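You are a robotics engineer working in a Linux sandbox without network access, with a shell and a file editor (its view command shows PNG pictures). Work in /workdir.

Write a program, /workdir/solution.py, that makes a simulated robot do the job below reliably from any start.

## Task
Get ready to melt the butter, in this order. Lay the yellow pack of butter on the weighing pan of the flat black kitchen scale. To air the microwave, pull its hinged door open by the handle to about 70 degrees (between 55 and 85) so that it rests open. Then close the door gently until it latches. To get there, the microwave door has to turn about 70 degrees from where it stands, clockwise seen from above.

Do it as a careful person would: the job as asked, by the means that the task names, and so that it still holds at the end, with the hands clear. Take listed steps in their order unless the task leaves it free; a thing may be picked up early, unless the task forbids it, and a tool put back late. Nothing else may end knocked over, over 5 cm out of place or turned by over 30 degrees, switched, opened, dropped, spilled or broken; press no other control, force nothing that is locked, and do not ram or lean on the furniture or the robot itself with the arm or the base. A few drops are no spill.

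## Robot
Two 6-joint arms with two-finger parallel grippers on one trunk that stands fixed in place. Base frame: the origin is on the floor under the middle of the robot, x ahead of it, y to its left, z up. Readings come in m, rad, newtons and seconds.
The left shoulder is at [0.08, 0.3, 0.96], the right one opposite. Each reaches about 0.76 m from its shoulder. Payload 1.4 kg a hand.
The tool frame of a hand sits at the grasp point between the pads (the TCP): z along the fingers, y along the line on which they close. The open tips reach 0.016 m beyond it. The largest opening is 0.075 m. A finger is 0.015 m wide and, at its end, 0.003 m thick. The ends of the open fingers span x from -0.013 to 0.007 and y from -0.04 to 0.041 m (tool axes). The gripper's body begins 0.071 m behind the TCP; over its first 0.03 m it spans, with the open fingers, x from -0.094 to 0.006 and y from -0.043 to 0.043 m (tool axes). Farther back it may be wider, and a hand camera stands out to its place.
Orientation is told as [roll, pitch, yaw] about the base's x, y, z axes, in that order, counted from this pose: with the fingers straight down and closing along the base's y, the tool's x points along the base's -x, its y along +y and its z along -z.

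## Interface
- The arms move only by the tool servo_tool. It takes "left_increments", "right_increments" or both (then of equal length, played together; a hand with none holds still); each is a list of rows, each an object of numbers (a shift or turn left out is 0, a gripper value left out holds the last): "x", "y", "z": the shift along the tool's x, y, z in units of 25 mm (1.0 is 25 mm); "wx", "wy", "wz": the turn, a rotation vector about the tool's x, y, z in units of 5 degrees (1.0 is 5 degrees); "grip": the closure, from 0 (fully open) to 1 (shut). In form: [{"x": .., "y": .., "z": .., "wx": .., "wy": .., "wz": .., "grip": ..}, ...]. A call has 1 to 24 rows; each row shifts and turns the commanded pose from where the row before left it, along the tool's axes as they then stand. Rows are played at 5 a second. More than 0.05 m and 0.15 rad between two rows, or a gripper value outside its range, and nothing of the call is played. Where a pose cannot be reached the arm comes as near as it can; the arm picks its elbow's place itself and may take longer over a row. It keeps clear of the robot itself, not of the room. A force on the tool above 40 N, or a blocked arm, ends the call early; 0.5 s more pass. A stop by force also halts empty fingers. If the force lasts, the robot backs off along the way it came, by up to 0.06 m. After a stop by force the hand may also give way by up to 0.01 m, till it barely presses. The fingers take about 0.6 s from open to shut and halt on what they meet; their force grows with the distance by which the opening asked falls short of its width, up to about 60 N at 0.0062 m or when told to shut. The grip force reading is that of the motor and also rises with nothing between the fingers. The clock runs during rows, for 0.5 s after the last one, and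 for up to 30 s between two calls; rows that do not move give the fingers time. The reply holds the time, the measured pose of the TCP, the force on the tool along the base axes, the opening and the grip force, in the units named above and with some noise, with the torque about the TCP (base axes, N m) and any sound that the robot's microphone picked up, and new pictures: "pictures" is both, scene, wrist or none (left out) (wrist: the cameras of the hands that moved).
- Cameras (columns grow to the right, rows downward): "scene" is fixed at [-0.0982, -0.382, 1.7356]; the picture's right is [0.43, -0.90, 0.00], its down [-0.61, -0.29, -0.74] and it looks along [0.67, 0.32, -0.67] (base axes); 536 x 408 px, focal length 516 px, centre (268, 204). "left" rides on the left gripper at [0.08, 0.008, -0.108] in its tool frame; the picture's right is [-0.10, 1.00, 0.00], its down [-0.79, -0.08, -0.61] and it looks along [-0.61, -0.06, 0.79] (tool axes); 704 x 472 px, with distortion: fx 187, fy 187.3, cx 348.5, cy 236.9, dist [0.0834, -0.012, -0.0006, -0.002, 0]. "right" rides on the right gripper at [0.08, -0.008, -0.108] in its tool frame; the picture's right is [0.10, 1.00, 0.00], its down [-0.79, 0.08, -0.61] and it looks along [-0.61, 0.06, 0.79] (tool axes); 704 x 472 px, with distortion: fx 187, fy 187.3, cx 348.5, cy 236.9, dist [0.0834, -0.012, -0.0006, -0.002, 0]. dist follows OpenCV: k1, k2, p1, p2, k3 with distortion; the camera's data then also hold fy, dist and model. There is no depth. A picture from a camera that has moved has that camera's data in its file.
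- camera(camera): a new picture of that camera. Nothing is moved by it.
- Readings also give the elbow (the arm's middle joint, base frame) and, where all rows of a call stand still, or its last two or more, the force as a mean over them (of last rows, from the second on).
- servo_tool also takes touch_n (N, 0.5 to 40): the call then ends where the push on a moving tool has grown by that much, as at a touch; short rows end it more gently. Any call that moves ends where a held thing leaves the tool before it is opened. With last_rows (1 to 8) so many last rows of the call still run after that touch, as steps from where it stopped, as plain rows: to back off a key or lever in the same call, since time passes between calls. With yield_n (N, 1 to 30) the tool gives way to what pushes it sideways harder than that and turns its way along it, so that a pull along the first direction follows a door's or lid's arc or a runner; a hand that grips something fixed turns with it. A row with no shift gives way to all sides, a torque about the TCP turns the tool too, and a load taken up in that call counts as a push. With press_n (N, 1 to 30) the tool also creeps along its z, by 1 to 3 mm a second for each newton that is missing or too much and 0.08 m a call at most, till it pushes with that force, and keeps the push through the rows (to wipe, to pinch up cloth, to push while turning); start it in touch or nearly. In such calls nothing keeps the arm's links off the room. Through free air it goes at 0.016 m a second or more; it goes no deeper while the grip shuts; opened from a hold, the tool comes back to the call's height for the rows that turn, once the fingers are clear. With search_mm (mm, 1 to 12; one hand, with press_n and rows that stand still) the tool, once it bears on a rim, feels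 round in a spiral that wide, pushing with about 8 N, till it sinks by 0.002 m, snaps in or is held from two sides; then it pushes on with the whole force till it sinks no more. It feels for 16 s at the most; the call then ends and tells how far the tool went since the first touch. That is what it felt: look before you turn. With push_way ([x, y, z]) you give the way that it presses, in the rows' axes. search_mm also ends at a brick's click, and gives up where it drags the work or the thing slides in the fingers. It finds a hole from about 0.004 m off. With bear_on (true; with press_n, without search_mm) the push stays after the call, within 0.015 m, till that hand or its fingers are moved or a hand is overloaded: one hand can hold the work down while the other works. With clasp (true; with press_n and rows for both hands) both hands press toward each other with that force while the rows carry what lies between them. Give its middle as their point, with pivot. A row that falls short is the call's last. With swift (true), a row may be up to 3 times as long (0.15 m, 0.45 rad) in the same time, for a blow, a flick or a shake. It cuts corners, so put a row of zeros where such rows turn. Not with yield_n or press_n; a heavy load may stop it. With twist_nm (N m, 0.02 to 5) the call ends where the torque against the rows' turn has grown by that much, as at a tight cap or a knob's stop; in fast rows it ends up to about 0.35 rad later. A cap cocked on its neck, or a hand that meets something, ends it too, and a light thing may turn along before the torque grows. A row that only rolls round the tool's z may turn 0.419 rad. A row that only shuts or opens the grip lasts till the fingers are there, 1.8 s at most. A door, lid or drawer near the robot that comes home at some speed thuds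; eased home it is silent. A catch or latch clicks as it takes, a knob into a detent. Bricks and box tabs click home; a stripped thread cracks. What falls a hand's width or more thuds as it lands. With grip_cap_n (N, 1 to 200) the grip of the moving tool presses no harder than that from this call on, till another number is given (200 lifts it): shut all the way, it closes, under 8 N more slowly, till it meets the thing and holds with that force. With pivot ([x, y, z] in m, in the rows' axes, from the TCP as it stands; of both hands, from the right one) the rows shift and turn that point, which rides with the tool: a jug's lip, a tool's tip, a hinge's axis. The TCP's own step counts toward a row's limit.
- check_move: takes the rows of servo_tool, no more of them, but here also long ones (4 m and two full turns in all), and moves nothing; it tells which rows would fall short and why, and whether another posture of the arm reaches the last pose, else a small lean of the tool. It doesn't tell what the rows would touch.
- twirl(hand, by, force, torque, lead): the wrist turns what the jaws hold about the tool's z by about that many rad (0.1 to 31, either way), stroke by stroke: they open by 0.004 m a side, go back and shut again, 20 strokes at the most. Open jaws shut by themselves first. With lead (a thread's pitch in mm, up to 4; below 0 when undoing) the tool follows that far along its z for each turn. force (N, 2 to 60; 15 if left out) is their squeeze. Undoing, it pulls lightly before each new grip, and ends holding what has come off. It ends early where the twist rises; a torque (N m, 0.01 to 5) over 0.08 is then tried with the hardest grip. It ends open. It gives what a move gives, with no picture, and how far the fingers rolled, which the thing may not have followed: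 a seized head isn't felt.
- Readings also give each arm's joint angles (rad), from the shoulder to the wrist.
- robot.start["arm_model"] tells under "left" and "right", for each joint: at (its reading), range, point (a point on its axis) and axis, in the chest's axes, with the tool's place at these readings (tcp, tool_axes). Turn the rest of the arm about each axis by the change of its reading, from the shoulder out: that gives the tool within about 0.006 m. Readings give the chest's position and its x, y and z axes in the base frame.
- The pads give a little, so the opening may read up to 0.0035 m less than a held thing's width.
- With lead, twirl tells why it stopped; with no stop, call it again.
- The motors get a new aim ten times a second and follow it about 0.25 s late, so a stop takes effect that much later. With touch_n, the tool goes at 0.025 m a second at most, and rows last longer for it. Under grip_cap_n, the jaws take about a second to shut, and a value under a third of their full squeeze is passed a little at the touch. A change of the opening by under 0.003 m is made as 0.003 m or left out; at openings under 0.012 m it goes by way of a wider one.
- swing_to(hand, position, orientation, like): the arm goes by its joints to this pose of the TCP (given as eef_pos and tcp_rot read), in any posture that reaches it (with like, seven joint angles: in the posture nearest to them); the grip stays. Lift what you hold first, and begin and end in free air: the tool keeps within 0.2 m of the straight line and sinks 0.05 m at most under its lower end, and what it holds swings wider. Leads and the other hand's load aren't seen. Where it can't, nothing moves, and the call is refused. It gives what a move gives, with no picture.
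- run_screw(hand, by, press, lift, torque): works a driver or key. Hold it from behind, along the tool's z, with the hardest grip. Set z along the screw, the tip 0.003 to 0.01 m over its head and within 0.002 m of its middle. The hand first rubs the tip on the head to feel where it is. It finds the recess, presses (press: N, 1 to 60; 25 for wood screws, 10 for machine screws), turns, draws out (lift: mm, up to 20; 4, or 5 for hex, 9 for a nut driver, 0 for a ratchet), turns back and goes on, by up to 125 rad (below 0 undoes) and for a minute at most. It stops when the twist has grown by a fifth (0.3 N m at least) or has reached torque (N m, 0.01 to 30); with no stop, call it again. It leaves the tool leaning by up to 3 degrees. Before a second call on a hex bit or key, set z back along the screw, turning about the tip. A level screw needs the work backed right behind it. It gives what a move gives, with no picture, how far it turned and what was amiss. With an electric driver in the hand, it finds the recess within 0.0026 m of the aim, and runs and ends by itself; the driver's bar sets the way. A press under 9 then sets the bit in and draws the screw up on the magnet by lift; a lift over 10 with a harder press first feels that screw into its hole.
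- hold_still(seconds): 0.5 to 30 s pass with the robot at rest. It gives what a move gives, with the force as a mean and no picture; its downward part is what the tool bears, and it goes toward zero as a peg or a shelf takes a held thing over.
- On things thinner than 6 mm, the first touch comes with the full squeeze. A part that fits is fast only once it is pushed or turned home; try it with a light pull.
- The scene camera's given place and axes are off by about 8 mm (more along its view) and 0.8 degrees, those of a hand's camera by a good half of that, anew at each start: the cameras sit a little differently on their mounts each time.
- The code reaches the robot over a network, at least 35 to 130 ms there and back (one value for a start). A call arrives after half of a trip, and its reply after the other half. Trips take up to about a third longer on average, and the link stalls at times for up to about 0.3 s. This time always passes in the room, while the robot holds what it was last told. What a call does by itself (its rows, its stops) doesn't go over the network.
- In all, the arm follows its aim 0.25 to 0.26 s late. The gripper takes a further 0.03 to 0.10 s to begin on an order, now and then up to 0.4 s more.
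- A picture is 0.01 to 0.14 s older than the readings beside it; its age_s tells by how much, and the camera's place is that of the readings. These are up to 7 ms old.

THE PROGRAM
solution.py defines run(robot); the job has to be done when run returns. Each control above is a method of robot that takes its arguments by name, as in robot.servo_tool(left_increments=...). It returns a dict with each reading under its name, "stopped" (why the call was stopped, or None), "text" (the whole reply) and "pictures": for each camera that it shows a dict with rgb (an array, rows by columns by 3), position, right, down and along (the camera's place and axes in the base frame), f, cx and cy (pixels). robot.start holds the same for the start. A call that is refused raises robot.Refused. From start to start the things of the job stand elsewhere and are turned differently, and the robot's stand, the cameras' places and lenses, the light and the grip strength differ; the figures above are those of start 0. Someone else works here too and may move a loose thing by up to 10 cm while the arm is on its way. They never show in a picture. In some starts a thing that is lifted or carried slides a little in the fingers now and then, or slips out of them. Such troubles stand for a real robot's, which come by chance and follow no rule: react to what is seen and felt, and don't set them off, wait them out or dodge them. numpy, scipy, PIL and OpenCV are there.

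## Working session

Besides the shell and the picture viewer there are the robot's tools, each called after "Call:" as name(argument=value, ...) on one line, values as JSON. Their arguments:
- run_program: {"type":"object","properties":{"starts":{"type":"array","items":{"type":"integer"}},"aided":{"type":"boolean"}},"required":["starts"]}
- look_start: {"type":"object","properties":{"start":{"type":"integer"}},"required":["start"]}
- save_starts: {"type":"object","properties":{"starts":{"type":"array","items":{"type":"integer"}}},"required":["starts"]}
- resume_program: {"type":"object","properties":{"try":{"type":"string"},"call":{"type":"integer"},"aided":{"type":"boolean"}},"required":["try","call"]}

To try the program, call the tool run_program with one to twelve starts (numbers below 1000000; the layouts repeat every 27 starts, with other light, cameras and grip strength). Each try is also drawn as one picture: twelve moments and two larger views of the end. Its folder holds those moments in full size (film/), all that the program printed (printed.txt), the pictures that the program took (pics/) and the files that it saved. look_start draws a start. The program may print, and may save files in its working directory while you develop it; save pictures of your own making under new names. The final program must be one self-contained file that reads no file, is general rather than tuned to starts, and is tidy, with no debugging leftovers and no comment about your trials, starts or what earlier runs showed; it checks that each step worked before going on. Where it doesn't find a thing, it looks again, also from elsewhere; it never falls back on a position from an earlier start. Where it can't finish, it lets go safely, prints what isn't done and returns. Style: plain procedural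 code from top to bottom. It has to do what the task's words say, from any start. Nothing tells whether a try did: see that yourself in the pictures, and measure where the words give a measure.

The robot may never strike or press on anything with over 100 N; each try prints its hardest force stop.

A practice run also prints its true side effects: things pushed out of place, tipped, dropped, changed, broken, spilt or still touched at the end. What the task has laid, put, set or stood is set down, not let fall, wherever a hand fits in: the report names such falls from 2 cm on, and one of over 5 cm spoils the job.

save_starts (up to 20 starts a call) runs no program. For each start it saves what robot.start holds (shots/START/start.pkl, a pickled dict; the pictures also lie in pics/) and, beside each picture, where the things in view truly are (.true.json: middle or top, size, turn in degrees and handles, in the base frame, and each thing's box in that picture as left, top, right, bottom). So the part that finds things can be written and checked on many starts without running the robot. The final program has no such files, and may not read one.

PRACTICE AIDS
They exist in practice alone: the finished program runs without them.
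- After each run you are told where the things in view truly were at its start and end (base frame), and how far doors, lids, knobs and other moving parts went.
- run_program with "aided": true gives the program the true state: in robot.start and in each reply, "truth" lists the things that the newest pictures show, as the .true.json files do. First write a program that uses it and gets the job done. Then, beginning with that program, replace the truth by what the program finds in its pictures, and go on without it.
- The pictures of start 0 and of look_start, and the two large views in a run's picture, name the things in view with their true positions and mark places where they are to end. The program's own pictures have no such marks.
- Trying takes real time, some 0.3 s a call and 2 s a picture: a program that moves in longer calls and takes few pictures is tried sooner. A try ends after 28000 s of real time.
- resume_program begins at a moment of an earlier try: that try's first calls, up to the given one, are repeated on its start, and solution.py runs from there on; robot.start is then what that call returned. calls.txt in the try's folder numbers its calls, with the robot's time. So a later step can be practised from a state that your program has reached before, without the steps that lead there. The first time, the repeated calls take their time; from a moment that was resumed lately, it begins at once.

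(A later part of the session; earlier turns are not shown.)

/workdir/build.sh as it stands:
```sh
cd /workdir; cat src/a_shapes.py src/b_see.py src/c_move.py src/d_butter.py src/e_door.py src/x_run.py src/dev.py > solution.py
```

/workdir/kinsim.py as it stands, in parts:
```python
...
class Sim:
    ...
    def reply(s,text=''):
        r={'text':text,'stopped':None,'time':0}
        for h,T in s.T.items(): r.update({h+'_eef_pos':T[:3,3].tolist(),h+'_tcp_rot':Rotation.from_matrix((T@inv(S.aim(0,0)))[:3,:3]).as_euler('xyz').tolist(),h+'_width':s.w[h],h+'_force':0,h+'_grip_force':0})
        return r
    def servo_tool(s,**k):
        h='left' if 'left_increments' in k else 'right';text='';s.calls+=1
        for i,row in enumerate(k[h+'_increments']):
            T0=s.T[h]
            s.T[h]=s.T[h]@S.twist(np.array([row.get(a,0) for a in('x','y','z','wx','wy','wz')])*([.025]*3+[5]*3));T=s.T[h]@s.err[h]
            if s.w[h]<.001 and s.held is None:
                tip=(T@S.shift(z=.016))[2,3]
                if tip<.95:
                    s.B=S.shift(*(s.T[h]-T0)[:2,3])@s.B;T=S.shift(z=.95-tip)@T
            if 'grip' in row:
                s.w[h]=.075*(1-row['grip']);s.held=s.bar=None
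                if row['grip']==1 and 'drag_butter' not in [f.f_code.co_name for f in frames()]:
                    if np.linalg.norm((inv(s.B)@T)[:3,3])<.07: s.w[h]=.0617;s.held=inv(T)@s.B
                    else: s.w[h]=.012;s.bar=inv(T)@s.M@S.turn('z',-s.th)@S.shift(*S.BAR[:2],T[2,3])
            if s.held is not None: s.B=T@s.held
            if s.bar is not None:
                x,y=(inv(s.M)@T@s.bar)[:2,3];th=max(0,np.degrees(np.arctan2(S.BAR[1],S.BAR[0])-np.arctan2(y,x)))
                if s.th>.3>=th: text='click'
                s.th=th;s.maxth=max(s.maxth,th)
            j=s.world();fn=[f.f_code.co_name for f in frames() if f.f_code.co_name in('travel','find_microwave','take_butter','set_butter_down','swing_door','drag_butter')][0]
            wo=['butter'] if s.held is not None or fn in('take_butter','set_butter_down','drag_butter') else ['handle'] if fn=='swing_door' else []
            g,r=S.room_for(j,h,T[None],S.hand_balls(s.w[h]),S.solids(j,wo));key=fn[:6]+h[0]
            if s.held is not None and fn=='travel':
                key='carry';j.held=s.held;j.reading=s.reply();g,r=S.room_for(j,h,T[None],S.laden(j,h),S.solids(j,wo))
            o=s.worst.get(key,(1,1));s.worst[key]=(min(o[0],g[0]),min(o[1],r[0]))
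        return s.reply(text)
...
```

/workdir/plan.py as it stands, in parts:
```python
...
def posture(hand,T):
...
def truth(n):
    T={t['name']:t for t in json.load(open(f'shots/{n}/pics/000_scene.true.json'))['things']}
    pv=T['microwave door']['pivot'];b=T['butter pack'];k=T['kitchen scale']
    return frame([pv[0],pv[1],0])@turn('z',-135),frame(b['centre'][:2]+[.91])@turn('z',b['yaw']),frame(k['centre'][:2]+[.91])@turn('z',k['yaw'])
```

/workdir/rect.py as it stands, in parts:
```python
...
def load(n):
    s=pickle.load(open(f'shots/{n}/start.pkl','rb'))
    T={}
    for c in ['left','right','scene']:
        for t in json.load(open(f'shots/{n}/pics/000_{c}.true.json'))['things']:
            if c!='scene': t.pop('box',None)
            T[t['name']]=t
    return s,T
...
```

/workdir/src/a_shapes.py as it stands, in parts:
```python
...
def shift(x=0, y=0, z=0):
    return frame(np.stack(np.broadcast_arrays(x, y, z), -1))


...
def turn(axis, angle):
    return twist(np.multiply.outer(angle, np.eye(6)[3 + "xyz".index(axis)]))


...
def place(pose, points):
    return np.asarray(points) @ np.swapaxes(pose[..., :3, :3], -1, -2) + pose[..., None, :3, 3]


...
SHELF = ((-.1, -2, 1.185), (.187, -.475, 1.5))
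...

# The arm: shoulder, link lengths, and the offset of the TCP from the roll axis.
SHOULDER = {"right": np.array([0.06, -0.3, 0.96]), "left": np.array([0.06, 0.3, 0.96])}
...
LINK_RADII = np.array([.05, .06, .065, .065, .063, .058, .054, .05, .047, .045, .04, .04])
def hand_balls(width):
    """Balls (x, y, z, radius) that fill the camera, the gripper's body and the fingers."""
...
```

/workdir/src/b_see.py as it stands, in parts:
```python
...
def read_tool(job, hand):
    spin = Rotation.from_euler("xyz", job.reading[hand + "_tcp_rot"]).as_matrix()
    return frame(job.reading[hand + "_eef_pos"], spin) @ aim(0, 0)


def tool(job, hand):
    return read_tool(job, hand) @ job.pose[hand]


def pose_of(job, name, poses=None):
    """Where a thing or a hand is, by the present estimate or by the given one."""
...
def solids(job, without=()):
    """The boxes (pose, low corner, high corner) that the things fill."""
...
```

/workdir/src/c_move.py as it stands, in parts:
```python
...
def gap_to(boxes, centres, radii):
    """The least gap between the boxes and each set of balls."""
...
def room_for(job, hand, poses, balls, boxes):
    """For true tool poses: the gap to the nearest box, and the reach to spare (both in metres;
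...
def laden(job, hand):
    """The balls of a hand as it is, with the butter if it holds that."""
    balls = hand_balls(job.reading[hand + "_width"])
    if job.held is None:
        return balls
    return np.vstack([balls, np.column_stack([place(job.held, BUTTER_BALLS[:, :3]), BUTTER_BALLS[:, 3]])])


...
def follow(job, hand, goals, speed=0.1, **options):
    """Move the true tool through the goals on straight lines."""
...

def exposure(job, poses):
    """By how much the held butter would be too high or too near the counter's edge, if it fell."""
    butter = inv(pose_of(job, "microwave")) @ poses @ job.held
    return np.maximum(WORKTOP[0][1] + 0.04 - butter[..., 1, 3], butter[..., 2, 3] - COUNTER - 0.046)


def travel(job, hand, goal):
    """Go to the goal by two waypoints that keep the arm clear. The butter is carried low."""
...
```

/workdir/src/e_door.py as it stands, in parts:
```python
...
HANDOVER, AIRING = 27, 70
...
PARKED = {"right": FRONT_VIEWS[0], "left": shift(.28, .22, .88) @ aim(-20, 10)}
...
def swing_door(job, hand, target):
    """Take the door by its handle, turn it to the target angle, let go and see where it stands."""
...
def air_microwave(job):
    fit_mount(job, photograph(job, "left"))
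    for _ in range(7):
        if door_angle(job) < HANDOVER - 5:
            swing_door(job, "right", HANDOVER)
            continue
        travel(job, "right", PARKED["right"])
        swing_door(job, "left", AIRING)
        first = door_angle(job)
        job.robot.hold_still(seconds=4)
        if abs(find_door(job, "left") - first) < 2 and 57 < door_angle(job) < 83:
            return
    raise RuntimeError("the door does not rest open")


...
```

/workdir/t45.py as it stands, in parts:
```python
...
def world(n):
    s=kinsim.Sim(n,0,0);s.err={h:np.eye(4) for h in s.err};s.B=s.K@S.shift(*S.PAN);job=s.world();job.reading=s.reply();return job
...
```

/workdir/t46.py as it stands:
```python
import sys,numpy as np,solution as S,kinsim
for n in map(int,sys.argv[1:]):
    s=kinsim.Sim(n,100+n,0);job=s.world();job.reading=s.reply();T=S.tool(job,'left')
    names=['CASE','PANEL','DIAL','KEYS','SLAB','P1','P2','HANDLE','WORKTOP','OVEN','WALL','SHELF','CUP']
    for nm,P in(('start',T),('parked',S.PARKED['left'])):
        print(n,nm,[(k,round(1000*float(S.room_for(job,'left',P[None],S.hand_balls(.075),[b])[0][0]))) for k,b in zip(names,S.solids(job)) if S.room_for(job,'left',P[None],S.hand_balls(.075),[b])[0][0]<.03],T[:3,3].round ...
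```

```bash
cd /workdir; grep -n "left" runs/018_start109/dbg.txt | head -16 | cut -c1-260; echo; grep -n "left" runs/018_start134/dbg.txt | head -14 | cut -c1-260; python3 t46.py 1 18 20 26 0 5
```

```text
60:  #29 fit left NO 28/54 chi 5 0.2s left err [ 0. -0.  0.] [ 0.  0. -0.] mount [0. 0. 0.] 
88:   bar grip left ([19.0, 0.0, 1.025, 0.0], 62, array([  0.    ,   0.0077,   0.    ,   0.0145,   0.1728,   3.0293, 111.5057, 125.6949, 145.6468]), 0.25000000000008027, 0.5625000003056978, 3.179055600538999)
89:  #48 t116.0 left 24rows [0.4843 0.1737 0.774 ] F [-0.1, -0.4, -0.2] w 0.0749 0.1 stopped in row 3 (left hand): the arm was blocked; the commanded pose is now the measured one the left forearm leant on something, up to 10 N stopped in row 3 (left hand): the
90:  #49 t117.3 left 3rows [0.4845 0.1739 0.7736] F [0.2, 0.6, -0.3] w 0.0339 0.0 
91:  #50 t118.1 left 1rows [0.4791 0.1732 0.7696] F [6.1, -1.4, -1.6] w 0.0339 0.1 
92:  #51 t120.3 left 3rows [0.4792 0.1743 0.7692] F [-0.5, 1.5, 0.1] w 0.0745 0.0 
93:  #52 fit left ok 42/54 chi 20 0.3s left err [ 0. -0.  0.] [-0.  0.  0.] mount [-2.8 -0.1 17.7] 
94:  #52 fit left NO 0/0 chi 0 1.2s microwave [ 0.9029 -0.0393  0.001 ] -134.7 door 25.9 left err [ 0. -0.  0.] [-0.  0.  0.] mount [-2.8 -0.1 17.7]
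95:  #52 fit left NO 0/0 chi 0 1.5s microwave [ 0.9029 -0.0393  0.001 ] -134.7 door 21.9 left err [ 0. -0.  0.] [-0.  0.  0.] mount [-2.8 -0.1 17.7]
96:  #52 fit left NO 0/0 chi 0 2.0s microwave [ 0.9029 -0.0393  0.001 ] -134.7 door 29.9 left err [ 0. -0.  0.] [-0.  0.  0.] mount [-2.8 -0.1 17.7]
97:  #52 fit left NO 0/0 chi 0 3.6s microwave [ 0.9029 -0.0393  0.001 ] -134.7 door 17.9 left err [ 0. -0.  0.] [-0.  0.  0.] mount [-2.8 -0.1 17.7]
98:  #52 fit left NO 0/0 chi 0 3.3s microwave [ 0.9029 -0.0393  0.001 ] -134.7 door 33.9 left err [ 0. -0.  0.] [-0.  0.  0.] mount [-2.8 -0.1 17.7]
99:  #52 fit left NO 0/0 chi 0 2.7s microwave [ 0.9029 -0.0393  0.001 ] -134.7 door 13.9 left err [ 0. -0.  0.] [-0.  0.  0.] mount [-2.8 -0.1 17.7]
100:  #52 fit left NO 0/0 chi 0 2.1s microwave [ 0.9029 -0.0393  0.001 ] -134.7 door 37.9 left err [ 0. -0.  0.] [-0.  0.  0.] mount [-2.8 -0.1 17.7]
101:  #52 fit left NO 0/0 chi 0 1.8s microwave [ 0.9029 -0.0393  0.001 ] -134.7 door 9.9 left err [ 0. -0.  0.] [-0.  0.  0.] mount [-2.8 -0.1 17.7]
102:  #52 fit left NO 0/0 chi 0 2.1s microwave [ 0.9029 -0.0393  0.001 ] -134.7 door 41.9 left err [ 0. -0.  0.] [-0.  0.  0.] mount [-2.8 -0.1 17.7]

55:  #27 fit left ok 39/54 chi 5 0.6s left err [ 0.  0. -0.] [-0.  0. -0.] mount [3.2 5.  7.2] 
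83:   bar grip left ([19.0, 0.0, 1.025, 0.0], 62, array([  0.    ,   0.0078,   0.    ,   0.0145,   0.1728,   1.4971,   8.3421, 120.908 , 139.1786]), 0.25000000000002476, 0.5625000003935442, 3.1790556005828945)
84:  #46 t120.2 left 23rows [0.4809 0.1516 0.7688] F [-2.8, 1.0, 1.4] w 0.075 0.1 stopped in row 5 (left hand): the arm was blocked; the commanded pose is now the measured one the left forearm leant on something, up to 14 N stopped in row 5 (left hand): the ar
85:  #47 t121.8 left 3rows [0.4821 0.1514 0.7692] F [-2.0, 1.8, 0.6] w 0.0339 0.1 
86:  #48 t122.8 left 2rows [0.4727 0.1592 0.7631] F [4.7, -2.3, -1.9] w 0.0339 0.0  the left forearm leant on something, up to 7 N
87:  #49 t124.7 left 3rows [0.4719 0.1592 0.7626] F [-3.1, 0.5, 0.3] w 0.075 0.1  the left forearm leant on something, up to 7 N
88:  #50 fit left ok 46/54 chi 6 0.3s left err [ 0.  0. -0.] [-0.  0. -0.] mount [3.7 4.8 7.2] 
89:  #50 fit left NO 0/0 chi 0 0.9s microwave [ 0.912  -0.0464  0.0003] -135.1 door 27.1 left err [ 0.  0. -0.] [-0.  0. -0.] mount [3.7 4.8 7.2]
90:  #50 fit left NO 0/0 chi 0 1.0s microwave [ 0.912  -0.0464  0.0003] -135.1 door 23.1 left err [ 0.  0. -0.] [-0.  0. -0.] mount [3.7 4.8 7.2]
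91:  #50 fit left NO 0/0 chi 0 0.9s microwave [ 0.912  -0.0464  0.0003] -135.1 door 31.1 left err [ 0.  0. -0.] [-0.  0. -0.] mount [3.7 4.8 7.2]
92:  #50 fit left NO 0/0 chi 0 1.1s microwave [ 0.912  -0.0464  0.0003] -135.1 door 19.1 left err [ 0.  0. -0.] [-0.  0. -0.] mount [3.7 4.8 7.2]
93:  #50 fit left NO 0/0 chi 0 1.8s microwave [ 0.912  -0.0464  0.0003] -135.1 door 35.1 left err [ 0.  0. -0.] [-0.  0. -0.] mount [3.7 4.8 7.2]
94:  #50 fit left NO 0/0 chi 0 1.6s microwave [ 0.912  -0.0464  0.0003] -135.1 door 15.1 left err [ 0.  0. -0.] [-0.  0. -0.] mount [3.7 4.8 7.2]
95:  #50 fit left NO 0/0 chi 0 1.0s microwave [ 0.912  -0.0464  0.0003] -135.1 door 39.1 left err [ 0.  0. -0.] [-0.  0. -0.] mount [3.7 4.8 7.2]
1 start [('SHELF', -25)] [0.491 0.192 0.771]
1 parked [] [0.491 0.192 0.771]
18 start [('SHELF', -22)] [0.485 0.199 0.767]
18 parked [] [0.485 0.199 0.767]
20 start [('SHELF', -18)] [0.481 0.187 0.767]
20 parked [] [0.481 0.187 0.767]
26 start [('SHELF', -20)] [0.481 0.196 0.752]
26 parked [] [0.481 0.196 0.752]
0 start [('SHELF', 8)] [0.311 0.301 0.882]
0 parked [] [0.311 0.301 0.882]
5 start [('SHELF', 7)] [0.307 0.303 0.876]
5 parked [] [0.307 0.303 0.876]
```

```bash
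cd /workdir; cat src/b_see.py
```

```text
# ---------------------------------------------------------------- what is known

# Each of these has a pose and six rows in one joint covariance. For the hands and cameras the
# pose is the step from where they are read to where they truly are; the microwave's pose is
# kept at its display, and the door's is its turn about the hinge.
UNKNOWNS = ("right", "left", "scene", "right camera", "left camera",
            "microwave", "door", "scale", "butter")


def rows_of(name):
    return slice(6 * UNKNOWNS.index(name), 6 * UNKNOWNS.index(name) + 6)


def assume(job, name, pose, spread):
    """Start anew on one unknown, from a pose and the spread of its six numbers."""
    job.pose[name], rows = pose, rows_of(name)
    job.cov[rows], job.cov[:, rows] = 0, 0
    job.cov[rows, rows] = np.diag(np.square(spread))


def doubt(job, name, spread):
    job.cov[rows_of(name), rows_of(name)] += np.diag(np.square(spread))


def new_job(robot):
    size = 6 * len(UNKNOWNS)
    job = SimpleNamespace(robot=robot, reading=robot.start, pose={}, cov=np.zeros((size, size)),
                          found=set(), seen=set(), held=None, heard="", lag=np.zeros(6),
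                          mount_match={"right": 0, "left": 0}, rng=np.random.default_rng(0))
    for name in UNKNOWNS:
        assume(job, name, frame(), [0] * 6)
    for hand in ("right", "left"):
        doubt(job, hand, [.005] * 3 + [2.5] * 3)
    doubt(job, "scene", [.008] * 3 + [.7] * 3)
    return job


def copy_of(job, **poses):
    """A copy to try things on, with some of the poses changed."""
    return SimpleNamespace(**{**vars(job), "pose": {**job.pose, **poses}, "cov": job.cov.copy()})


def read_tool(job, hand):
    spin = Rotation.from_euler("xyz", job.reading[hand + "_tcp_rot"]).as_matrix()
    return frame(job.reading[hand + "_eef_pos"], spin) @ aim(0, 0)


def tool(job, hand):
    return read_tool(job, hand) @ job.pose[hand]


def pose_of(job, name, poses=None):
    """Where a thing or a hand is, by the present estimate or by the given one."""
    poses = poses or job.pose
    if name in ("right", "left"):
        return read_tool(job, name) @ poses[name]
    if name == "microwave":
        return poses[name] @ shift(-DISPLAY[0])
    if name == "door":
        return pose_of(job, "microwave", poses) @ poses[name]
    return poses[name]


def door_angle(job):
    return -heading(job.pose["door"])


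def solids(job, without=()):
    """The boxes (pose, low corner, high corner) that the things fill."""
    parts = {"microwave": [CASE, PANEL, DIAL, KEYS], "door": [SLAB] + POSTS, "handle": [HANDLE],
             "room": [WORKTOP, OVEN_FRONT, WALL, SHELF, CUPBOARD] + BRACKET,
             "scale": [SCALE, TARE], "butter": [BUTTER]}
    owner = {"handle": "door", "room": "microwave"}
    return [(pose_of(job, owner.get(part, part)), *box) for part, boxes in parts.items()
            if owner.get(part, part) in job.found and part not in without for box in boxes]


# ---------------------------------------------------------------- pictures

def photograph(job, camera):
    """Take a picture and prepare it: darkness, yellowness, and the pixels that are of use."""
    if camera == "scene":
        reply = job.robot.camera(camera=camera)
    else:
        reply = job.reading = job.robot.servo_tool(**{camera + "_increments": [{}]}, pictures="wrist")
    view = SimpleNamespace(name=camera, **reply["pictures"][camera])
    view.given = frame(view.position, Rotation.from_matrix(
        np.column_stack([view.right, view.down, view.along])).as_matrix())
    view.rgb = view.rgb.astype(np.float32)
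    view.rgb *= 130 / np.median(view.rgb, (0, 1))
    grey = view.rgb.mean(2)
    view.dark = -grey / (cv2.GaussianBlur(grey, (0, 0), 12) + 15)
    view.yellow = (view.rgb[..., :2].mean(2) - view.rgb[..., 2]) / 40
    view.clear = np.zeros(grey.shape, np.uint8)
    view.clear[3:-3, 3:-3] = 1
    if camera != "scene":
        view.mount = inv(read_tool(job, camera)) @ view.given
        mask_own_hand(job, view)
    return view


def camera_pose(job, view, poses=None):
    poses = poses or job.pose
    if view.name == "scene":
        return view.given @ poses["scene"]
    return pose_of(job, view.name, poses) @ view.mount @ poses[view.name + " camera"]


def project(view, points):
    """Pixels of points that are given in the camera's axes."""
    depth = np.maximum(points[..., 2], 0.001)
    x, y = points[..., 0] / depth, points[..., 1] / depth
    k1, k2, p1, p2, k3 = map(float, getattr(view, "dist", [0] * 5))
    r2 = np.minimum(x * x + y * y, 5)
    gain = 1 + r2 * (k1 + r2 * (k2 + r2 * k3))
    u = view.f * (x * gain + 2 * p1 * x * y + p2 * (r2 + 2 * x * x)) + view.cx
    v = getattr(view, "fy", view.f) * (y * gain + p1 * (r2 + 2 * y * y) + 2 * p2 * x * y) + view.cy
    return np.stack([u, v], -1) - 0.5


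def pick(image, pixels):
    pixels = pixels.astype(np.float32)
    return cv2.remap(image, pixels[..., 0], pixels[..., 1], cv2.INTER_LINEAR)


def mask_own_hand(job, view):
    half = job.reading[view.name + "_width"] / 2
    hulls = [grid((-.094, .008), (-.05, .05), (-.1, -.066)).T,
             grid((-.074, -.014), (-.034, .034), (-.18, -.1)).T]
    for side in (-1, 1):
        hulls.append(np.array([(x, side * (half + y), z) for x, y, z in (
            (.007, 0, .016), (.007, .005, .016), (-.006, 0, .016), (-.04, 0, -.036),
            (-.094, 0, -.071), (.006, .026, -.048), (.006, .026, -.071), (.006, 0, -.071))]))
    to_camera = inv(view.mount @ job.pose[view.name + " camera"])
    for hull in hulls:
        outline = cv2.convexHull(project(view, place(to_camera, hull)).round().astype(np.int32))
        cv2.fillConvexPoly(view.clear, outline, 0)
        cv2.polylines(view.clear, [outline], True, 0, 9)


def in_sight(job, view, points, boxes):
    """Which points (base frame) show in the picture and lie behind none of the boxes."""
    camera = camera_pose(job, view)
    local = place(inv(camera), points)
    seen = (local[:, 2] > 0.4 * norm(local, axis=1)) & (pick(view.clear, project(view, local)[None])[0] > 0)
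    for pose, low, high in boxes:
        eye = place(inv(pose), camera[None, :3, 3])
        ray = place(inv(pose), points) - eye + 1e-9
        hits = np.stack([(low - eye) / ray, (high - eye) / ray])
        enter, leave = hits.min(0).max(1), hits.max(0).min(1)
        seen &= (enter > leave) | (leave < 0) | (enter > 1 - 0.006 / norm(ray, axis=1))
    return seen


# ---------------------------------------------------------------- fitting outlines

def outline_in(job, view, parts, steps):
    """For each step of the unknowns: the pixels of the edge samples, their normals, the sign of
    their dark side along these (0 for either), and how much they count: nothing unless they
    belong to the outline, and little on an edge that is seen end-on."""
    names = {view.name, view.name + " camera", "microwave", *parts} & set(UNKNOWNS)
    poses = {name: job.pose[name] @ twist(steps[:, rows_of(name)]) for name in names}
    to_camera = inv(camera_pose(job, view, poses))
    pixels, shown = [], []
    for name, edges in parts.items():
        pose = to_camera @ pose_of(job, name, poses)
        local = place(pose, edges[:, :3].reshape(-1, 3)).reshape(len(steps), -1, 3, 3)
        eye = inv(pose)[:, None, :3, 3] - edges[:, 0]
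        facing = np.einsum("knj,nfj->knf", eye, edges[:, 3:]) > 0
        across = norm(np.cross(eye, edges[:, 1] - edges[:, 0]), axis=-1) / (0.001 * norm(eye, axis=-1))
        pixels.append(project(view, local))
        shown.append((facing[..., 0] != facing[..., 1]) * (local[..., 0, 2] > 0.02)
                     * np.clip((across - 0.2) / 0.3, 0.05, 1))
    pixels = np.concatenate(pixels, 1)
    normals = (pixels[:, :, 1] - pixels[:, :, 0])[..., ::-1] * (1, -1)
    normals /= norm(normals, axis=-1, keepdims=True) + 1e-12
    sides = np.sign(((pixels[:, :, 2] - pixels[:, :, 0]) * normals).sum(-1).round(6))
    return pixels[:, :, 0], normals, sides, np.concatenate(shown, 1)


def toward(sides, rise):
    return np.where(sides == 0, abs(rise), sides * rise)


def rough_fits(job, view, parts, image, clear, basis, count):
    """The few draws from the present doubt whose outlines lie best on the picture's edges."""
    sparse = {name: edges[::2] for name, edges in parts.items()}
    draws = 1.3 * job.rng.normal(size=(count, basis.shape[1]))
    for blur, spread in ((5, .3), (3.5, .15), (2.5, .08), (1.5, 0)):
        soft = cv2.GaussianBlur(image, (0, 0), blur)
        slope = np.stack(np.gradient(soft)[::-1], -1) * blur
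        slope *= (clear / (norm(slope, axis=-1) + 0.1))[..., None]
        scores = []
        for some in np.array_split(draws, len(draws) // 500 + 1):
            pixels, normals, sides, shown = outline_in(job, view, sparse, some @ basis.T)
            match = (toward(sides, (pick(slope, pixels) * normals).sum(-1)) * shown).sum(1)
            scores.append(match / (shown.sum(1) + 1) - 0.002 * (some ** 2).sum(1))
        best = draws[np.argsort(-np.concatenate(scores))[:count // 50]]
        brood = np.repeat(best, 20, 0)
        draws = np.concatenate([best, brood + spread * job.rng.normal(size=brood.shape)])
    return best[:3]


def nearest_edges(image, pixels, normals, sides, span):
    """How far along its normal each sample is from the picture's edge, and the edge's contrast."""
    steps = np.arange(-span - 1, span + 1.25, 0.5)
    sideways = normals[:, None, None, ::-1] * (1, -1) * np.array([-1, 0, 1])[:, None]
    spots = pixels[:, None, None] + steps[:, None, None] * normals[:, None, None] + sideways
    profile = map_coordinates(image, [spots[..., 1], spots[..., 0]], order=1, mode="nearest").mean(2)
    rise, steps = toward(sides[:, None], profile[:, 4:] - profile[:, :-4]), steps[2:-2]
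    peaks = (rise[:, 1:-1] >= rise[:, :-2]) & (rise[:, 1:-1] >= rise[:, 2:])
    top = 1 + np.argmax(rise[:, 1:-1] * peaks * np.exp(-0.5 * (steps[1:-1] / span) ** 2), 1)
    before, at, after = (rise[np.arange(len(rise)), top + k] for k in (-1, 0, 1))
    fine = 0.25 * (before - after) / np.minimum(before - 2 * at + after, -1e-6)
    return steps[top] + np.clip(fine, -0.25, 0.25), at * peaks[np.arange(len(rise)), top - 1]


def fine_fit(job, view, parts, image, basis, draw, usable):
    """Draw an outline onto the edges near it. Gives the fit, its weight, and the counts of samples used and met."""
    size = basis.shape[1]
    for span in (8, 5, 4, 3, 2, 2):
        nudged = np.vstack([draw, draw + 0.001 * np.eye(size)])
        pixels, normals, sides, shown = outline_in(job, view, parts, nudged @ basis.T)
        slopes = ((pixels[1:] - pixels[0]) * normals[0]).sum(-1).T / 0.001
        offsets, contrast = nearest_edges(image, pixels[0], normals[0], sides[0], span)
        used, change = shown[0] * usable, np.zeros(size)
        for _ in range(5):
            weights = (used > 0) * (contrast > 0.08) / (1 + (4 * (offsets - slopes @ change) / span) ** 2) / 2
            weight = slopes.T @ (slopes * weights[:, None]) + np.eye(size)
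            change = np.linalg.solve(weight, slopes.T @ (weights * offsets) - draw)
        draw = draw + change
    return draw, weight, used.sum(), used[(contrast > 0.08) & (abs(offsets - slopes @ change) < 1.4)].sum()


def fit(job, view, parts, count=1000, proof=7):
    """Fit the outlines of the parts to the picture. If they match, learn from it and tell how well."""
    image = view.yellow if "butter" in parts else view.dark
    own_fingers = view.name in parts
    values, vectors = np.linalg.eigh(job.cov)
    basis = (vectors * np.sqrt(abs(values)))[:, values > 1e-10]
    clear = np.ones_like(view.clear) if own_fingers else view.clear
    best = None
    for draw in [np.zeros(basis.shape[1]), *rough_fits(job, view, parts, image, clear, basis, count)]:
        trial = copy_of(job, **{name: job.pose[name] @ twist(basis[rows_of(name)] @ draw) for name in UNKNOWNS})
        points = np.concatenate([place(pose_of(trial, name), edges[:, 0]) for name, edges in parts.items()])
        screens = solids(trial, {"room", "handle", *parts} - {"microwave", "door"})
        usable = own_fingers | in_sight(trial, view, points, screens)
        draw, weight, used, met = fine_fit(job, view, parts, image, basis, draw, usable)
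        merit = met - 0.3 * used - 0.5 * draw @ draw
        if best is None or merit > best[0]:
            best = merit, draw, weight, used, met
    _, draw, weight, used, met = best
    job.last_fit = used, met, draw @ draw
    if met < 0.55 * used + proof or draw @ draw > 40:
        return 0
    job.pose = {name: job.pose[name] @ twist(basis[rows_of(name)] @ draw) for name in UNKNOWNS}
    job.cov = basis @ inv(weight) @ basis.T
    return met / used


def fit_mount(job, view):
    """The open fingers show how a hand's camera sits on its mount. The best fit so far is kept."""
    name, trial = view.name + " camera", copy_of(job)
    trial.cov[:] = 0
    assume(trial, name, frame(), [.004] * 3 + [.3] * 3)
    match = fit(trial, view, {view.name: finger_edges(view.name)}, 2000)
    if match > job.mount_match[view.name]:
        job.pose[name], job.mount_match[view.name] = trial.pose[name], match


# ---------------------------------------------------------------- finding the things

OUTLINES = {"scale": SCALE_EDGES, "butter": BUTTER_EDGES}


def ray_to_display(job, view):
    """The camera's place and its line of sight to the microwave's cyan digits, or None."""
    red, green, blue = np.moveaxis(view.rgb, 2, 0)
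    cyan = np.clip(np.minimum(green, blue) - red - abs(green - blue) - 12, 0, None) * view.clear
    cyan = cv2.GaussianBlur(cyan * (cv2.erode(red, np.ones((7, 7))) < 60), (0, 0), 6)
    if cyan.max() < 0.5:
        return None
    row, column = np.unravel_index(cyan.argmax(), cyan.shape)
    lens = np.array([[view.f, 0, view.cx], [0, view.f, view.cy], [0, 0, 1]])
    flat = cv2.undistortPoints(np.array([[[column, row]]], float), lens, getattr(view, "dist", None))
    camera = camera_pose(job, view)
    ray = camera[:3, :3] @ np.append(flat, 1)
    return camera[:3, 3], ray / norm(ray)


def spot_microwave(job, view):
    """Search the microwave's front along the line of sight to its display."""
    sight = ray_to_display(job, view)
    if sight is None:
        return False
    eye, ray = sight
    bearing = np.degrees(np.arctan2(ray[1], ray[0]))
    for distance, slant in itertools.product((0.4, 0.55, 0.28), (-45, -10, 25)):
        x, y = eye[:2] + distance * ray[:2] / norm(ray[:2])
        along = np.array([-np.sin(np.radians(-slant)), np.cos(np.radians(slant))])
        assume(job, "microwave", shift(x, y) @ turn("z", bearing + slant - 90), [.012, .012, .002, 0, 0, 12])
        corner = rows_of("microwave").start
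        job.cov[corner:corner + 2, corner:corner + 2] += 0.06 ** 2 * np.outer(along, along)
        job.found |= {"microwave", "door"}
        if fit(job, view, {"microwave": PANEL_EDGES, "door": WINDOW_EDGES}, 6000):
            return True
    job.found.clear()
    return False


def fit_front(job, view):
    door = OPEN_DOOR_EDGES if door_angle(job) > 12 else DOOR_EDGES
    return fit(job, view, {"microwave": PANEL_EDGES, "door": door}, 2000)


def spot_door(job, view):
    """Fit the microwave's front with the door at one angle after the other, the nearest first.
    Edge-on, the bar and the door's end look alike, so a door that has moved needs the better match."""
    row, last = rows_of("door").stop - 1, door_angle(job)
    best, best_merit = None, 0.63
    for angle in sorted(np.arange(last % 4 - 4, 100, 4), key=lambda angle: abs(angle - last)):
        trial = copy_of(job)
        assume(trial, "door", turn("z", -angle), [0] * 5 + [1.5])
        merit = fit_front(trial, view) - min(0.09, 0.015 * abs(door_angle(trial) - last))
        if merit > best_merit and trial.cov[row, row] < 0.7:
            best, best_merit = trial, merit
        if best and best_merit > 0.8 - 0.006 * abs(angle - last):
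            job.pose, job.cov = best.pose, best.cov
            return True
    return False


def likely_places(job, view, name):
    """The places on the counter that look most like the yellow butter or the black scale."""
    x, y = np.meshgrid(np.arange(0, 0.95, 0.006), np.arange(-0.22, 0.3, 0.006))
    points = place(pose_of(job, "microwave") @ shift(z=COUNTER + 0.02), np.stack([x, y, 0 * x], -1))
    camera = camera_pose(job, view)
    seen = in_sight(job, view, points.reshape(-1, 3), solids(job, ("room", "scale", "butter"))).reshape(x.shape)
    colours = pick(view.rgb, project(view, place(inv(camera), points)))
    if name == "butter":
        alike, radius = colours[..., :2].min(2) > 1.7 * colours[..., 2] + 12, 4
    else:
        seen &= camera[2, 3] - points[..., 2] > 0.2 * norm(camera[:3, 3] - points, axis=2)
        brightness = colours.max(2)
        alike, radius = brightness < 0.45 * np.percentile(brightness[seen], 75) if seen.any() else seen, 9
    score = cv2.GaussianBlur((alike & seen).astype(np.float32), (0, 0), radius, borderType=cv2.BORDER_CONSTANT)
    places = []
    while score.max() > 0.2 and len(places) < 3:
        row, column = np.unravel_index(score.argmax(), score.shape)
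        places.append(points[row, column, :2])
        cv2.circle(score, (int(column), int(row)), 2 * radius, 0, -1)
    return places


def rests_on_scale(job, point):
    x, y, _ = place(inv(job.pose["scale"]), [point])[0]
    return "scale" in job.found and abs(x) < SCALE[1][0] and abs(y) < SCALE[1][1]


def spot(job, view, name):
    """Find the scale or the butter: near where it last was, or else anywhere clear of the microwave."""
    parts = {name: OUTLINES[name]}
    if name in job.found:
        doubt(job, name, [.004, .004, .001, 0, 0, 3])
        if fit(job, view, parts):
            return True
    for x, y in likely_places(job, view, name):
        z = COUNTER + (PAN[2] if name == "butter" and rests_on_scale(job, (x, y, COUNTER)) else 0)
        for spread in ([.015, .015, .002, 0, 0, 45], [.015, .015, .008, 6, 6, 45]):
            trial = copy_of(job)
            assume(trial, name, shift(x, y, z) @ turn("z", heading(job.pose["microwave"])), spread)
            if not fit(trial, view, parts, 4000, proof=12):
                continue
            outline = place(trial.pose[name], parts[name][:, 0])
            if gap_to(solids(trial, ("room", "scale", "butter")), outline, 0) > -0.015:
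                job.pose, job.cov = trial.pose, trial.cov
                job.found.add(name)
                return True
    return False


def spot_in_hand(job, view):
    """Find how the butter lies between the fingers. It may have slid down."""
    assume(job, "butter", tool(job, "right") @ job.held, [.005, .003, .008, 2.5, 1, 3])
    seen = fit(job, view, {"butter": BUTTER_EDGES}, 2000)
    job.held = inv(tool(job, "right")) @ job.pose["butter"]
    return seen


def look(job, camera, *names):
    """Take a picture, and tell whether it shows all the named things."""
    view = photograph(job, camera)
    if camera != "scene" and job.reading[camera + "_width"] > OPEN - 0.002:
        fit_mount(job, view)
    if "door" in names:
        seen = {"door": spot_door(job, view)}
    else:
        seen = {"microwave": fit_front(job, view) if job.found else spot_microwave(job, view)}
    for name in names:
        if name == "butter" and job.held is not None:
            seen[name] = spot_in_hand(job, view)
        elif name in OUTLINES:
            seen[name] = spot(job, view, name)
    job.seen = {name for name in seen if seen[name]}
    return job.seen >= set(names)
```

```bash
cd /workdir; ls runs/018_start109 runs/018_start109/film; python3 - <<'E'
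import pickle,numpy as np,types,solution as S
from plan import truth
for n in (109,134):
    log=pickle.load(open(f'runs/018_start{n}/log.pkl','rb'));M=truth(n%27)[0]
    I=[i for i,(k,kw,r) in enumerate(log) if 'left_increments' in kw]
    for i in [0]+I[:16]:
        r=log[i][2];T=S.read_tool(types.SimpleNamespace(reading=r),'left');L=S.posture('left',T[None])[2]
        g=[S.gap_to([(M,*S.SHELF)],L[:,k:k+1],S.LINK_RADII[k:k+1])[0] for k in range(12)]
        print(n,i,np.round(r['left_eef_pos'],3),np.round(r['left_elbow'],3),np.round(r['left_joint angles'],2),'gap',round(min(g)*1000),np.argmin(g),'LEANT' if 'leant' in r.get('text','') else '','BLK' if r.get('stopped') else '')
E
```

```text
runs/018_start109:
calls.txt
dbg.txt
film
film.png
log.pkl
pics
printed.txt
solution.py

runs/018_start109/film:
00_0s.png
01_29s.png
02_41s.png
03_59s.png
04_78s.png
05_101s.png
06_146s.png
07_217s.png
08_284s.png
09_356s.png
10_402s.png
11_459s.png
109 0 [0.486 0.198 0.773] [0.297 0.248 1.102] [0.22 1.   0.   1.17 0.96 1.58 0.21] gap -25 2  
109 29 [0.486 0.198 0.773] [0.297 0.248 1.102] [0.22 1.   0.   1.17 0.96 1.58 0.21] gap -25 2  
109 48 [0.484 0.174 0.774] [0.291 0.234 1.106] [0.28 0.98 0.   1.19 0.92 1.61 0.28] gap -17 2 LEANT BLK
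109 49 [0.484 0.174 0.774] [0.291 0.234 1.106] [0.28 0.98 0.   1.19 0.92 1.61 0.28] gap -17 2  
109 50 [0.479 0.173 0.77 ] [0.29  0.233 1.107] [0.28 0.98 0.   1.22 0.92 1.61 0.28] gap -16 2  
109 51 [0.479 0.174 0.769] [0.29  0.234 1.106] [0.28 0.98 0.   1.22 0.92 1.61 0.28] gap -17 2  
109 52 [0.479 0.174 0.769] [0.29  0.234 1.106] [0.28 0.98 0.   1.22 0.92 1.61 0.28] gap -16 2  
109 55 [0.479 0.174 0.769] [0.29  0.234 1.106] [0.28 0.98 0.   1.22 0.92 1.61 0.28] gap -16 2  
109 58 [0.452 0.173 0.748] [0.275 0.232 1.126] [0.3  0.89 0.   1.48 0.7  1.63 0.3 ] gap -14 2 LEANT BLK
109 59 [0.453 0.173 0.748] [0.275 0.232 1.126] [0.3  0.89 0.   1.48 0.7  1.63 0.3 ] gap -14 2  
109 60 [0.445 0.173 0.743] [0.274 0.231 1.127] [0.31 0.88 0.   1.52 0.68 1.63 0.31] gap -13 2  
109 61 [0.445 0.173 0.743] [0.274 0.231 1.127] [0.31 0.89 0.   1.52 0.68 1.63 0.31] gap -13 2  
109 62 [0.445 0.173 0.743] [0.274 0.231 1.127] [0.31 0.89 0.   1.52 0.68 1.63 0.31] gap -13 2  
109 65 [0.445 0.173 0.743] [0.274 0.231 1.127] [0.31 0.89 0.   1.52 0.68 1.63 0.31] gap -13 2  
109 68 [0.438 0.163 0.748] [0.262 0.228 1.139] [0.34 0.83 0.   1.6  0.61 1.64 0.32] gap -5 2 LEANT BLK
109 69 [0.438 0.163 0.748] [0.262 0.229 1.139] [0.34 0.83 0.   1.6  0.61 1.64 0.32] gap -5 2  
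109 70 [0.426 0.164 0.741] [0.261 0.227 1.139] [0.35 0.82 0.   1.65 0.59 1.64 0.33] gap -3 2  
134 0 [0.488 0.197 0.774] [0.297 0.248 1.102] [0.22 1.   0.   1.16 0.96 1.57 0.21] gap -25 2  
134 27 [0.488 0.197 0.774] [0.297 0.249 1.102] [0.21 1.   0.   1.16 0.96 1.57 0.21] gap -25 2  
134 46 [0.481 0.152 0.769] [0.285 0.231 1.113] [0.3  0.95 0.   1.27 0.82 1.51 0.17] gap -14 2 LEANT BLK
134 47 [0.482 0.151 0.769] [0.285 0.231 1.113] [0.3  0.95 0.   1.27 0.82 1.51 0.17] gap -14 2  
134 48 [0.473 0.159 0.763] [0.284 0.234 1.116] [0.29 0.94 0.   1.32 0.8  1.51 0.16] gap -17 2 LEANT 
134 49 [0.472 0.159 0.763] [0.284 0.234 1.115] [0.29 0.94 0.   1.32 0.8  1.51 0.16] gap -17 2 LEANT 
134 50 [0.472 0.159 0.763] [0.284 0.234 1.115] [0.29 0.94 0.   1.32 0.8  1.51 0.16] gap -17 2  
134 53 [0.472 0.159 0.763] [0.284 0.233 1.115] [0.29 0.94 0.   1.32 0.8  1.51 0.16] gap -17 2  
134 56 [0.45  0.154 0.75 ] [0.269 0.231 1.132] [0.32 0.86 0.   1.54 0.62 1.52 0.18] gap -11 2 LEANT BLK
134 57 [0.451 0.155 0.75 ] [0.269 0.232 1.132] [0.31 0.86 0.   1.54 0.62 1.52 0.18] gap -12 2  
134 58 [0.439 0.163 0.744] [0.267 0.235 1.135] [0.3  0.84 0.   1.6  0.6  1.52 0.18] gap -14 2 LEANT 
134 59 [0.439 0.163 0.743] [0.267 0.234 1.135] [0.3  0.85 0.   1.6  0.6  1.52 0.18] gap -14 2  
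134 60 [0.439 0.163 0.743] [0.267 0.234 1.135] [0.3  0.85 0.   1.6  0.6  1.52 0.18] gap -14 2  
134 63 [0.44  0.163 0.743] [0.268 0.234 1.135] [0.3  0.85 0.   1.6  0.6  1.52 0.18] gap -14 2  
134 66 [ 0.475 -0.064  1.034] [0.131 0.222 1.21 ] [ 0.83  0.33  0.    2.04 -0.82  1.94  0.  ] gap 113 2 LEANT 
134 67 [ 0.475 -0.064  1.035] [0.131 0.222 1.21 ] [ 0.83  0.33  0.    2.04 -0.82  1.94 -0.  ] gap 113 2  
134 68 [ 0.399 -0.028  1.03 ] [0.085 0.267 1.223] [ 0.93  0.08  0.    2.37 -0.9   2.04 -0.  ] gap 118 1  
```

View /workdir/runs/018_start109/film/06_146s.png

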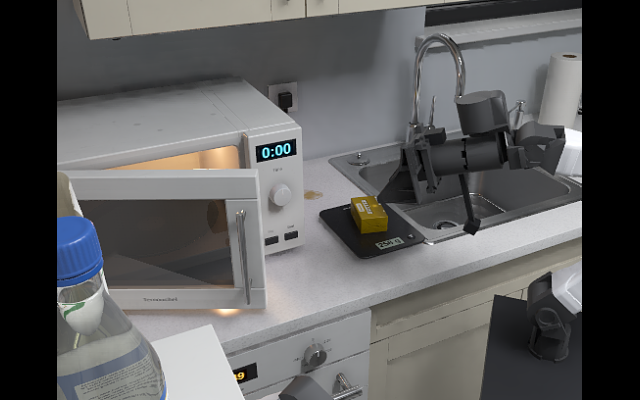

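```bash
cd /workdir; cat > t53.py <<'E'
import sys,numpy as np,solution as S,kinsim
np.set_printoptions(precision=3,suppress=True,linewidth=200)
for n in map(int,sys.argv[1:]):
    s=kinsim.Sim(n,100+n,0);s.err={h:np.eye(4) for h in s.T};s.th=27;job=s.world();job.reading=s.reply();T=S.tool(job,'left')
    M=S.pose_of(job,'microwave')
    print(n,'tcp in M',(np.linalg.inv(M)@T)[:3,3],'shoulder',S.place(np.linalg.inv(M),[S.SHOULDER['left']])[0])
    sh=S.shift(*S.SHOULDER['left'])
    for dz in (-.05,0,.05,.1):
      for back in (0,.05,.1):
        out=(T[:3,3]-S.SHOULDER['left'])*(1,1,0);out/=np.linalg.norm(out)
        P=sh@S.turn('z',-np.arange(0,36,5))@np.linalg.inv(sh)@S.shift(*(-back*out+(0,0,dz)))@T
        B=S.solids(job)
        g1=S.room_for(job,'left',P,S.hand_balls(.075),[(M,*S.SHELF)])[0]
        g2=S.room_for(job,'left',P,S.hand_balls(.075),[b for b in B if b[1]!=S.SHELF[0]])[0]
        print(' dz',dz,'back',back,(g1*1000).round(),(g2*1000).round())
E
python3 t53.py 1; python3 t46.py $(seq 0 26) | grep start
```

```text
1 tcp in M [ 0.127 -0.469  0.773] shoulder [ 0.359 -0.842  0.96 ]
 dz -0.05 back 0 [ -4.   3.  17.  36.  57.  79. 103. 127.] [14. 33. 55. 44. 33. 27. 23. 23.]
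 dz -0.05 back 0.05 [-30. -15.   4.  25.  48.  71.  95. 118.] [ 9. 29. 51. 74. 77. 70. 66. 66.]
 dz -0.05 back 0.1 [-34. -15.   6.  27.  48.  70.  93. 115.] [ 12.  32.  53.  75.  99. 117. 114. 113.]
 dz 0 back 0 [-25. -11.   7.  28.  50.  73.  96. 120.] [ 5. 27. 51. 54. 45. 41. 40. 43.]
 dz 0 back 0.05 [-33. -17.   2.  24.  47.  70.  93. 115.] [ 5. 27. 50. 74. 94. 90. 90. 93.]
 dz 0 back 0.1 [-29. -11.   9.  29.  50.  71.  93. 114.] [ 15.  35.  56.  78. 101. 123. 134. 133.]
 dz 0.05 back 0 [-32. -19.   1.  22.  46.  70.  94. 117.] [-2. 23. 48. 63. 56. 52. 51. 54.]
 dz 0.05 back 0.05 [-39. -21.  -0.  22.  46.  70.  93. 115.] [ 1. 26. 49. 74. 99. 96. 96. 99.]
 dz 0.05 back 0.1 [-28.  -9.  10.  31.  52.  73.  94. 113.] [ 15.  36.  58.  81. 104. 125. 144. 147.]
 dz 0.1 back 0 [-40. -28.  -8.  15.  42.  68.  93. 116.] [-7. 19. 46. 73. 91. 73. 75. 90.]
 dz 0.1 back 0.05 [-47. -27.  -6.  18.  45.  71.  94. 114.] [ -2.  25.  51.  77. 100. 122. 121. 124.]
 dz 0.1 back 0.1 [-35. -17.   5.  28.  52.  76.  95. 112.] [  5.  31.  56.  81. 106. 128. 148. 165.]
0 start [('SHELF', 8)] [0.311 0.301 0.882]
1 start [('SHELF', -25)] [0.491 0.192 0.771]
2 start [('SHELF', 6)] [0.301 0.307 0.884]
3 start [] [0.393 0.295 0.882]
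4 start [('SHELF', 4)] [0.301 0.305 0.891]
5 start [('SHELF', 7)] [0.307 0.303 0.876]
6 start [('SHELF', 6)] [0.304 0.304 0.883]
7 start [('SHELF', 7)] [0.304 0.293 0.885]
8 start [('SHELF', 1)] [0.289 0.244 0.86 ]
9 start [('SHELF', -1)] [0.297 0.25  0.872]
10 start [] [0.396 0.301 0.88 ]
11 start [] [0.399 0.296 0.885]
12 start [('SHELF', 2)] [0.403 0.302 0.887]
13 start [('SHELF', 0)] [0.294 0.248 0.871]
14 start [('SHELF', 0)] [0.402 0.304 0.889]
15 start [('SHELF', -1)] [0.295 0.238 0.877]
16 start [('SHELF', 1)] [0.399 0.301 0.88 ]
17 start [('SHELF', 7)] [0.308 0.303 0.89 ]
18 start [('SHELF', -22)] [0.485 0.199 0.767]
19 start [('SHELF', 7)] [0.312 0.307 0.888]
20 start [('SHELF', -18)] [0.481 0.187 0.767]
21 start [('SHELF', 6)] [0.309 0.3   0.884]
22 start [] [0.405 0.298 0.885]
23 start [('SHELF', 7)] [0.309 0.299 0.88 ]
24 start [] [0.395 0.298 0.893]
25 start [('SHELF', 5)] [0.313 0.289 0.889]
26 start [('SHELF', -20)] [0.481 0.196 0.752]
```

```bash
cd /workdir; python3 - <<'E'
p='src/c_move.py';s=open(p).read()
s=s.replace('''def exposure(job, poses):''','''def swing_clear(job, hand):
    """Turn an arm that stands close to something about its shoulder, while that widens the gap."""
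    swings = turn("z", np.outer((-1, 1), np.arange(0, 26, 5)))
    ways = shift(*SHOULDER[hand]) @ swings @ shift(*-SHOULDER[hand]) @ tool(job, hand)
    gaps = np.minimum(room_for(job, hand, ways, laden(job, hand), solids(job))[0], 0.045)
    side = gaps[:, 1].argmax()
    widening = np.cumprod(np.diff(gaps[side]) > 0).sum()
    if widening:
        follow(job, hand, ways[side, 1:widening + 1], 0.08)


def exposure(job, poses):''')
open(p,'w').write(s)
p='src/e_door.py';s=open(p).read()
s=s.replace('''        travel(job, "right", PARKED["right"])
        swing_door(job, "left", AIRING)''','''        travel(job, "right", PARKED["right"])
        swing_clear(job, "left")
        swing_door(job, "left", AIRING)''')
open(p,'w').write(s)
p='kinsim.py';s=open(p).read()
s=s.replace("'swing_door','drag_butter')][0]","'swing_door','drag_butter','swing_clear')][0]").replace("key=fn[:6]+h[0]","key=fn[:7]+h[0]")
open(p,'w').write(s)
E
sh build.sh; export OMP_NUM_THREADS=1; (python3 kinsim.py 1 0 1 18 9 > /tmp/k1 2>&1 &  python3 kinsim.py 1 0 26 14 0 > /tmp/k2 2>&1; wait); cat /tmp/k1 /tmp/k2
```

```text
1 Done th 62 calls 67 find_mir 71/21 travelr 44/22 take_bur 11/56 carry 19/73 set_butr 11/66 swing_dr 12/22 swing_cl -21/54 travell 26/68 swing_dl 10/91 30s
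18 Done th 62 calls 67 find_mir 33/22 travelr 42/27 take_bur 11/121 carry 16/102 set_butr 13/104 swing_dr 11/27 swing_cl -18/54 travell 29/66 swing_dl 8/69 28s
9 Done th 62 calls 68 find_mir 37/21 travelr 42/28 take_bur 12/82 carry 11/77 set_butr 13/79 swing_dr 13/28 swing_cl 7/98 travell 26/72 swing_dl 10/58 30s
26 Done th 62 calls 67 find_mir 38/21 travelr 45/23 take_bur 13/60 carry 16/39 set_butr 11/28 swing_dr 12/23 swing_cl -16/54 travell 25/56 swing_dl 10/56 28s
14 Done th 70 calls 67 find_mir 33/20 travelr 41/16 take_bur 12/17 carry 15/28 set_butr 13/103 swing_dr 11/24 swing_cl 6/74 travell 21/42 swing_dl 11/35 27s
0 Done th 66 calls 67 find_mir 32/21 travelr 30/26 take_bur 8/99 carry 15/103 set_butr 18/104 swing_dr 12/26 swing_cl 14/90 travell 25/72 swing_dl 10/72 27s
```

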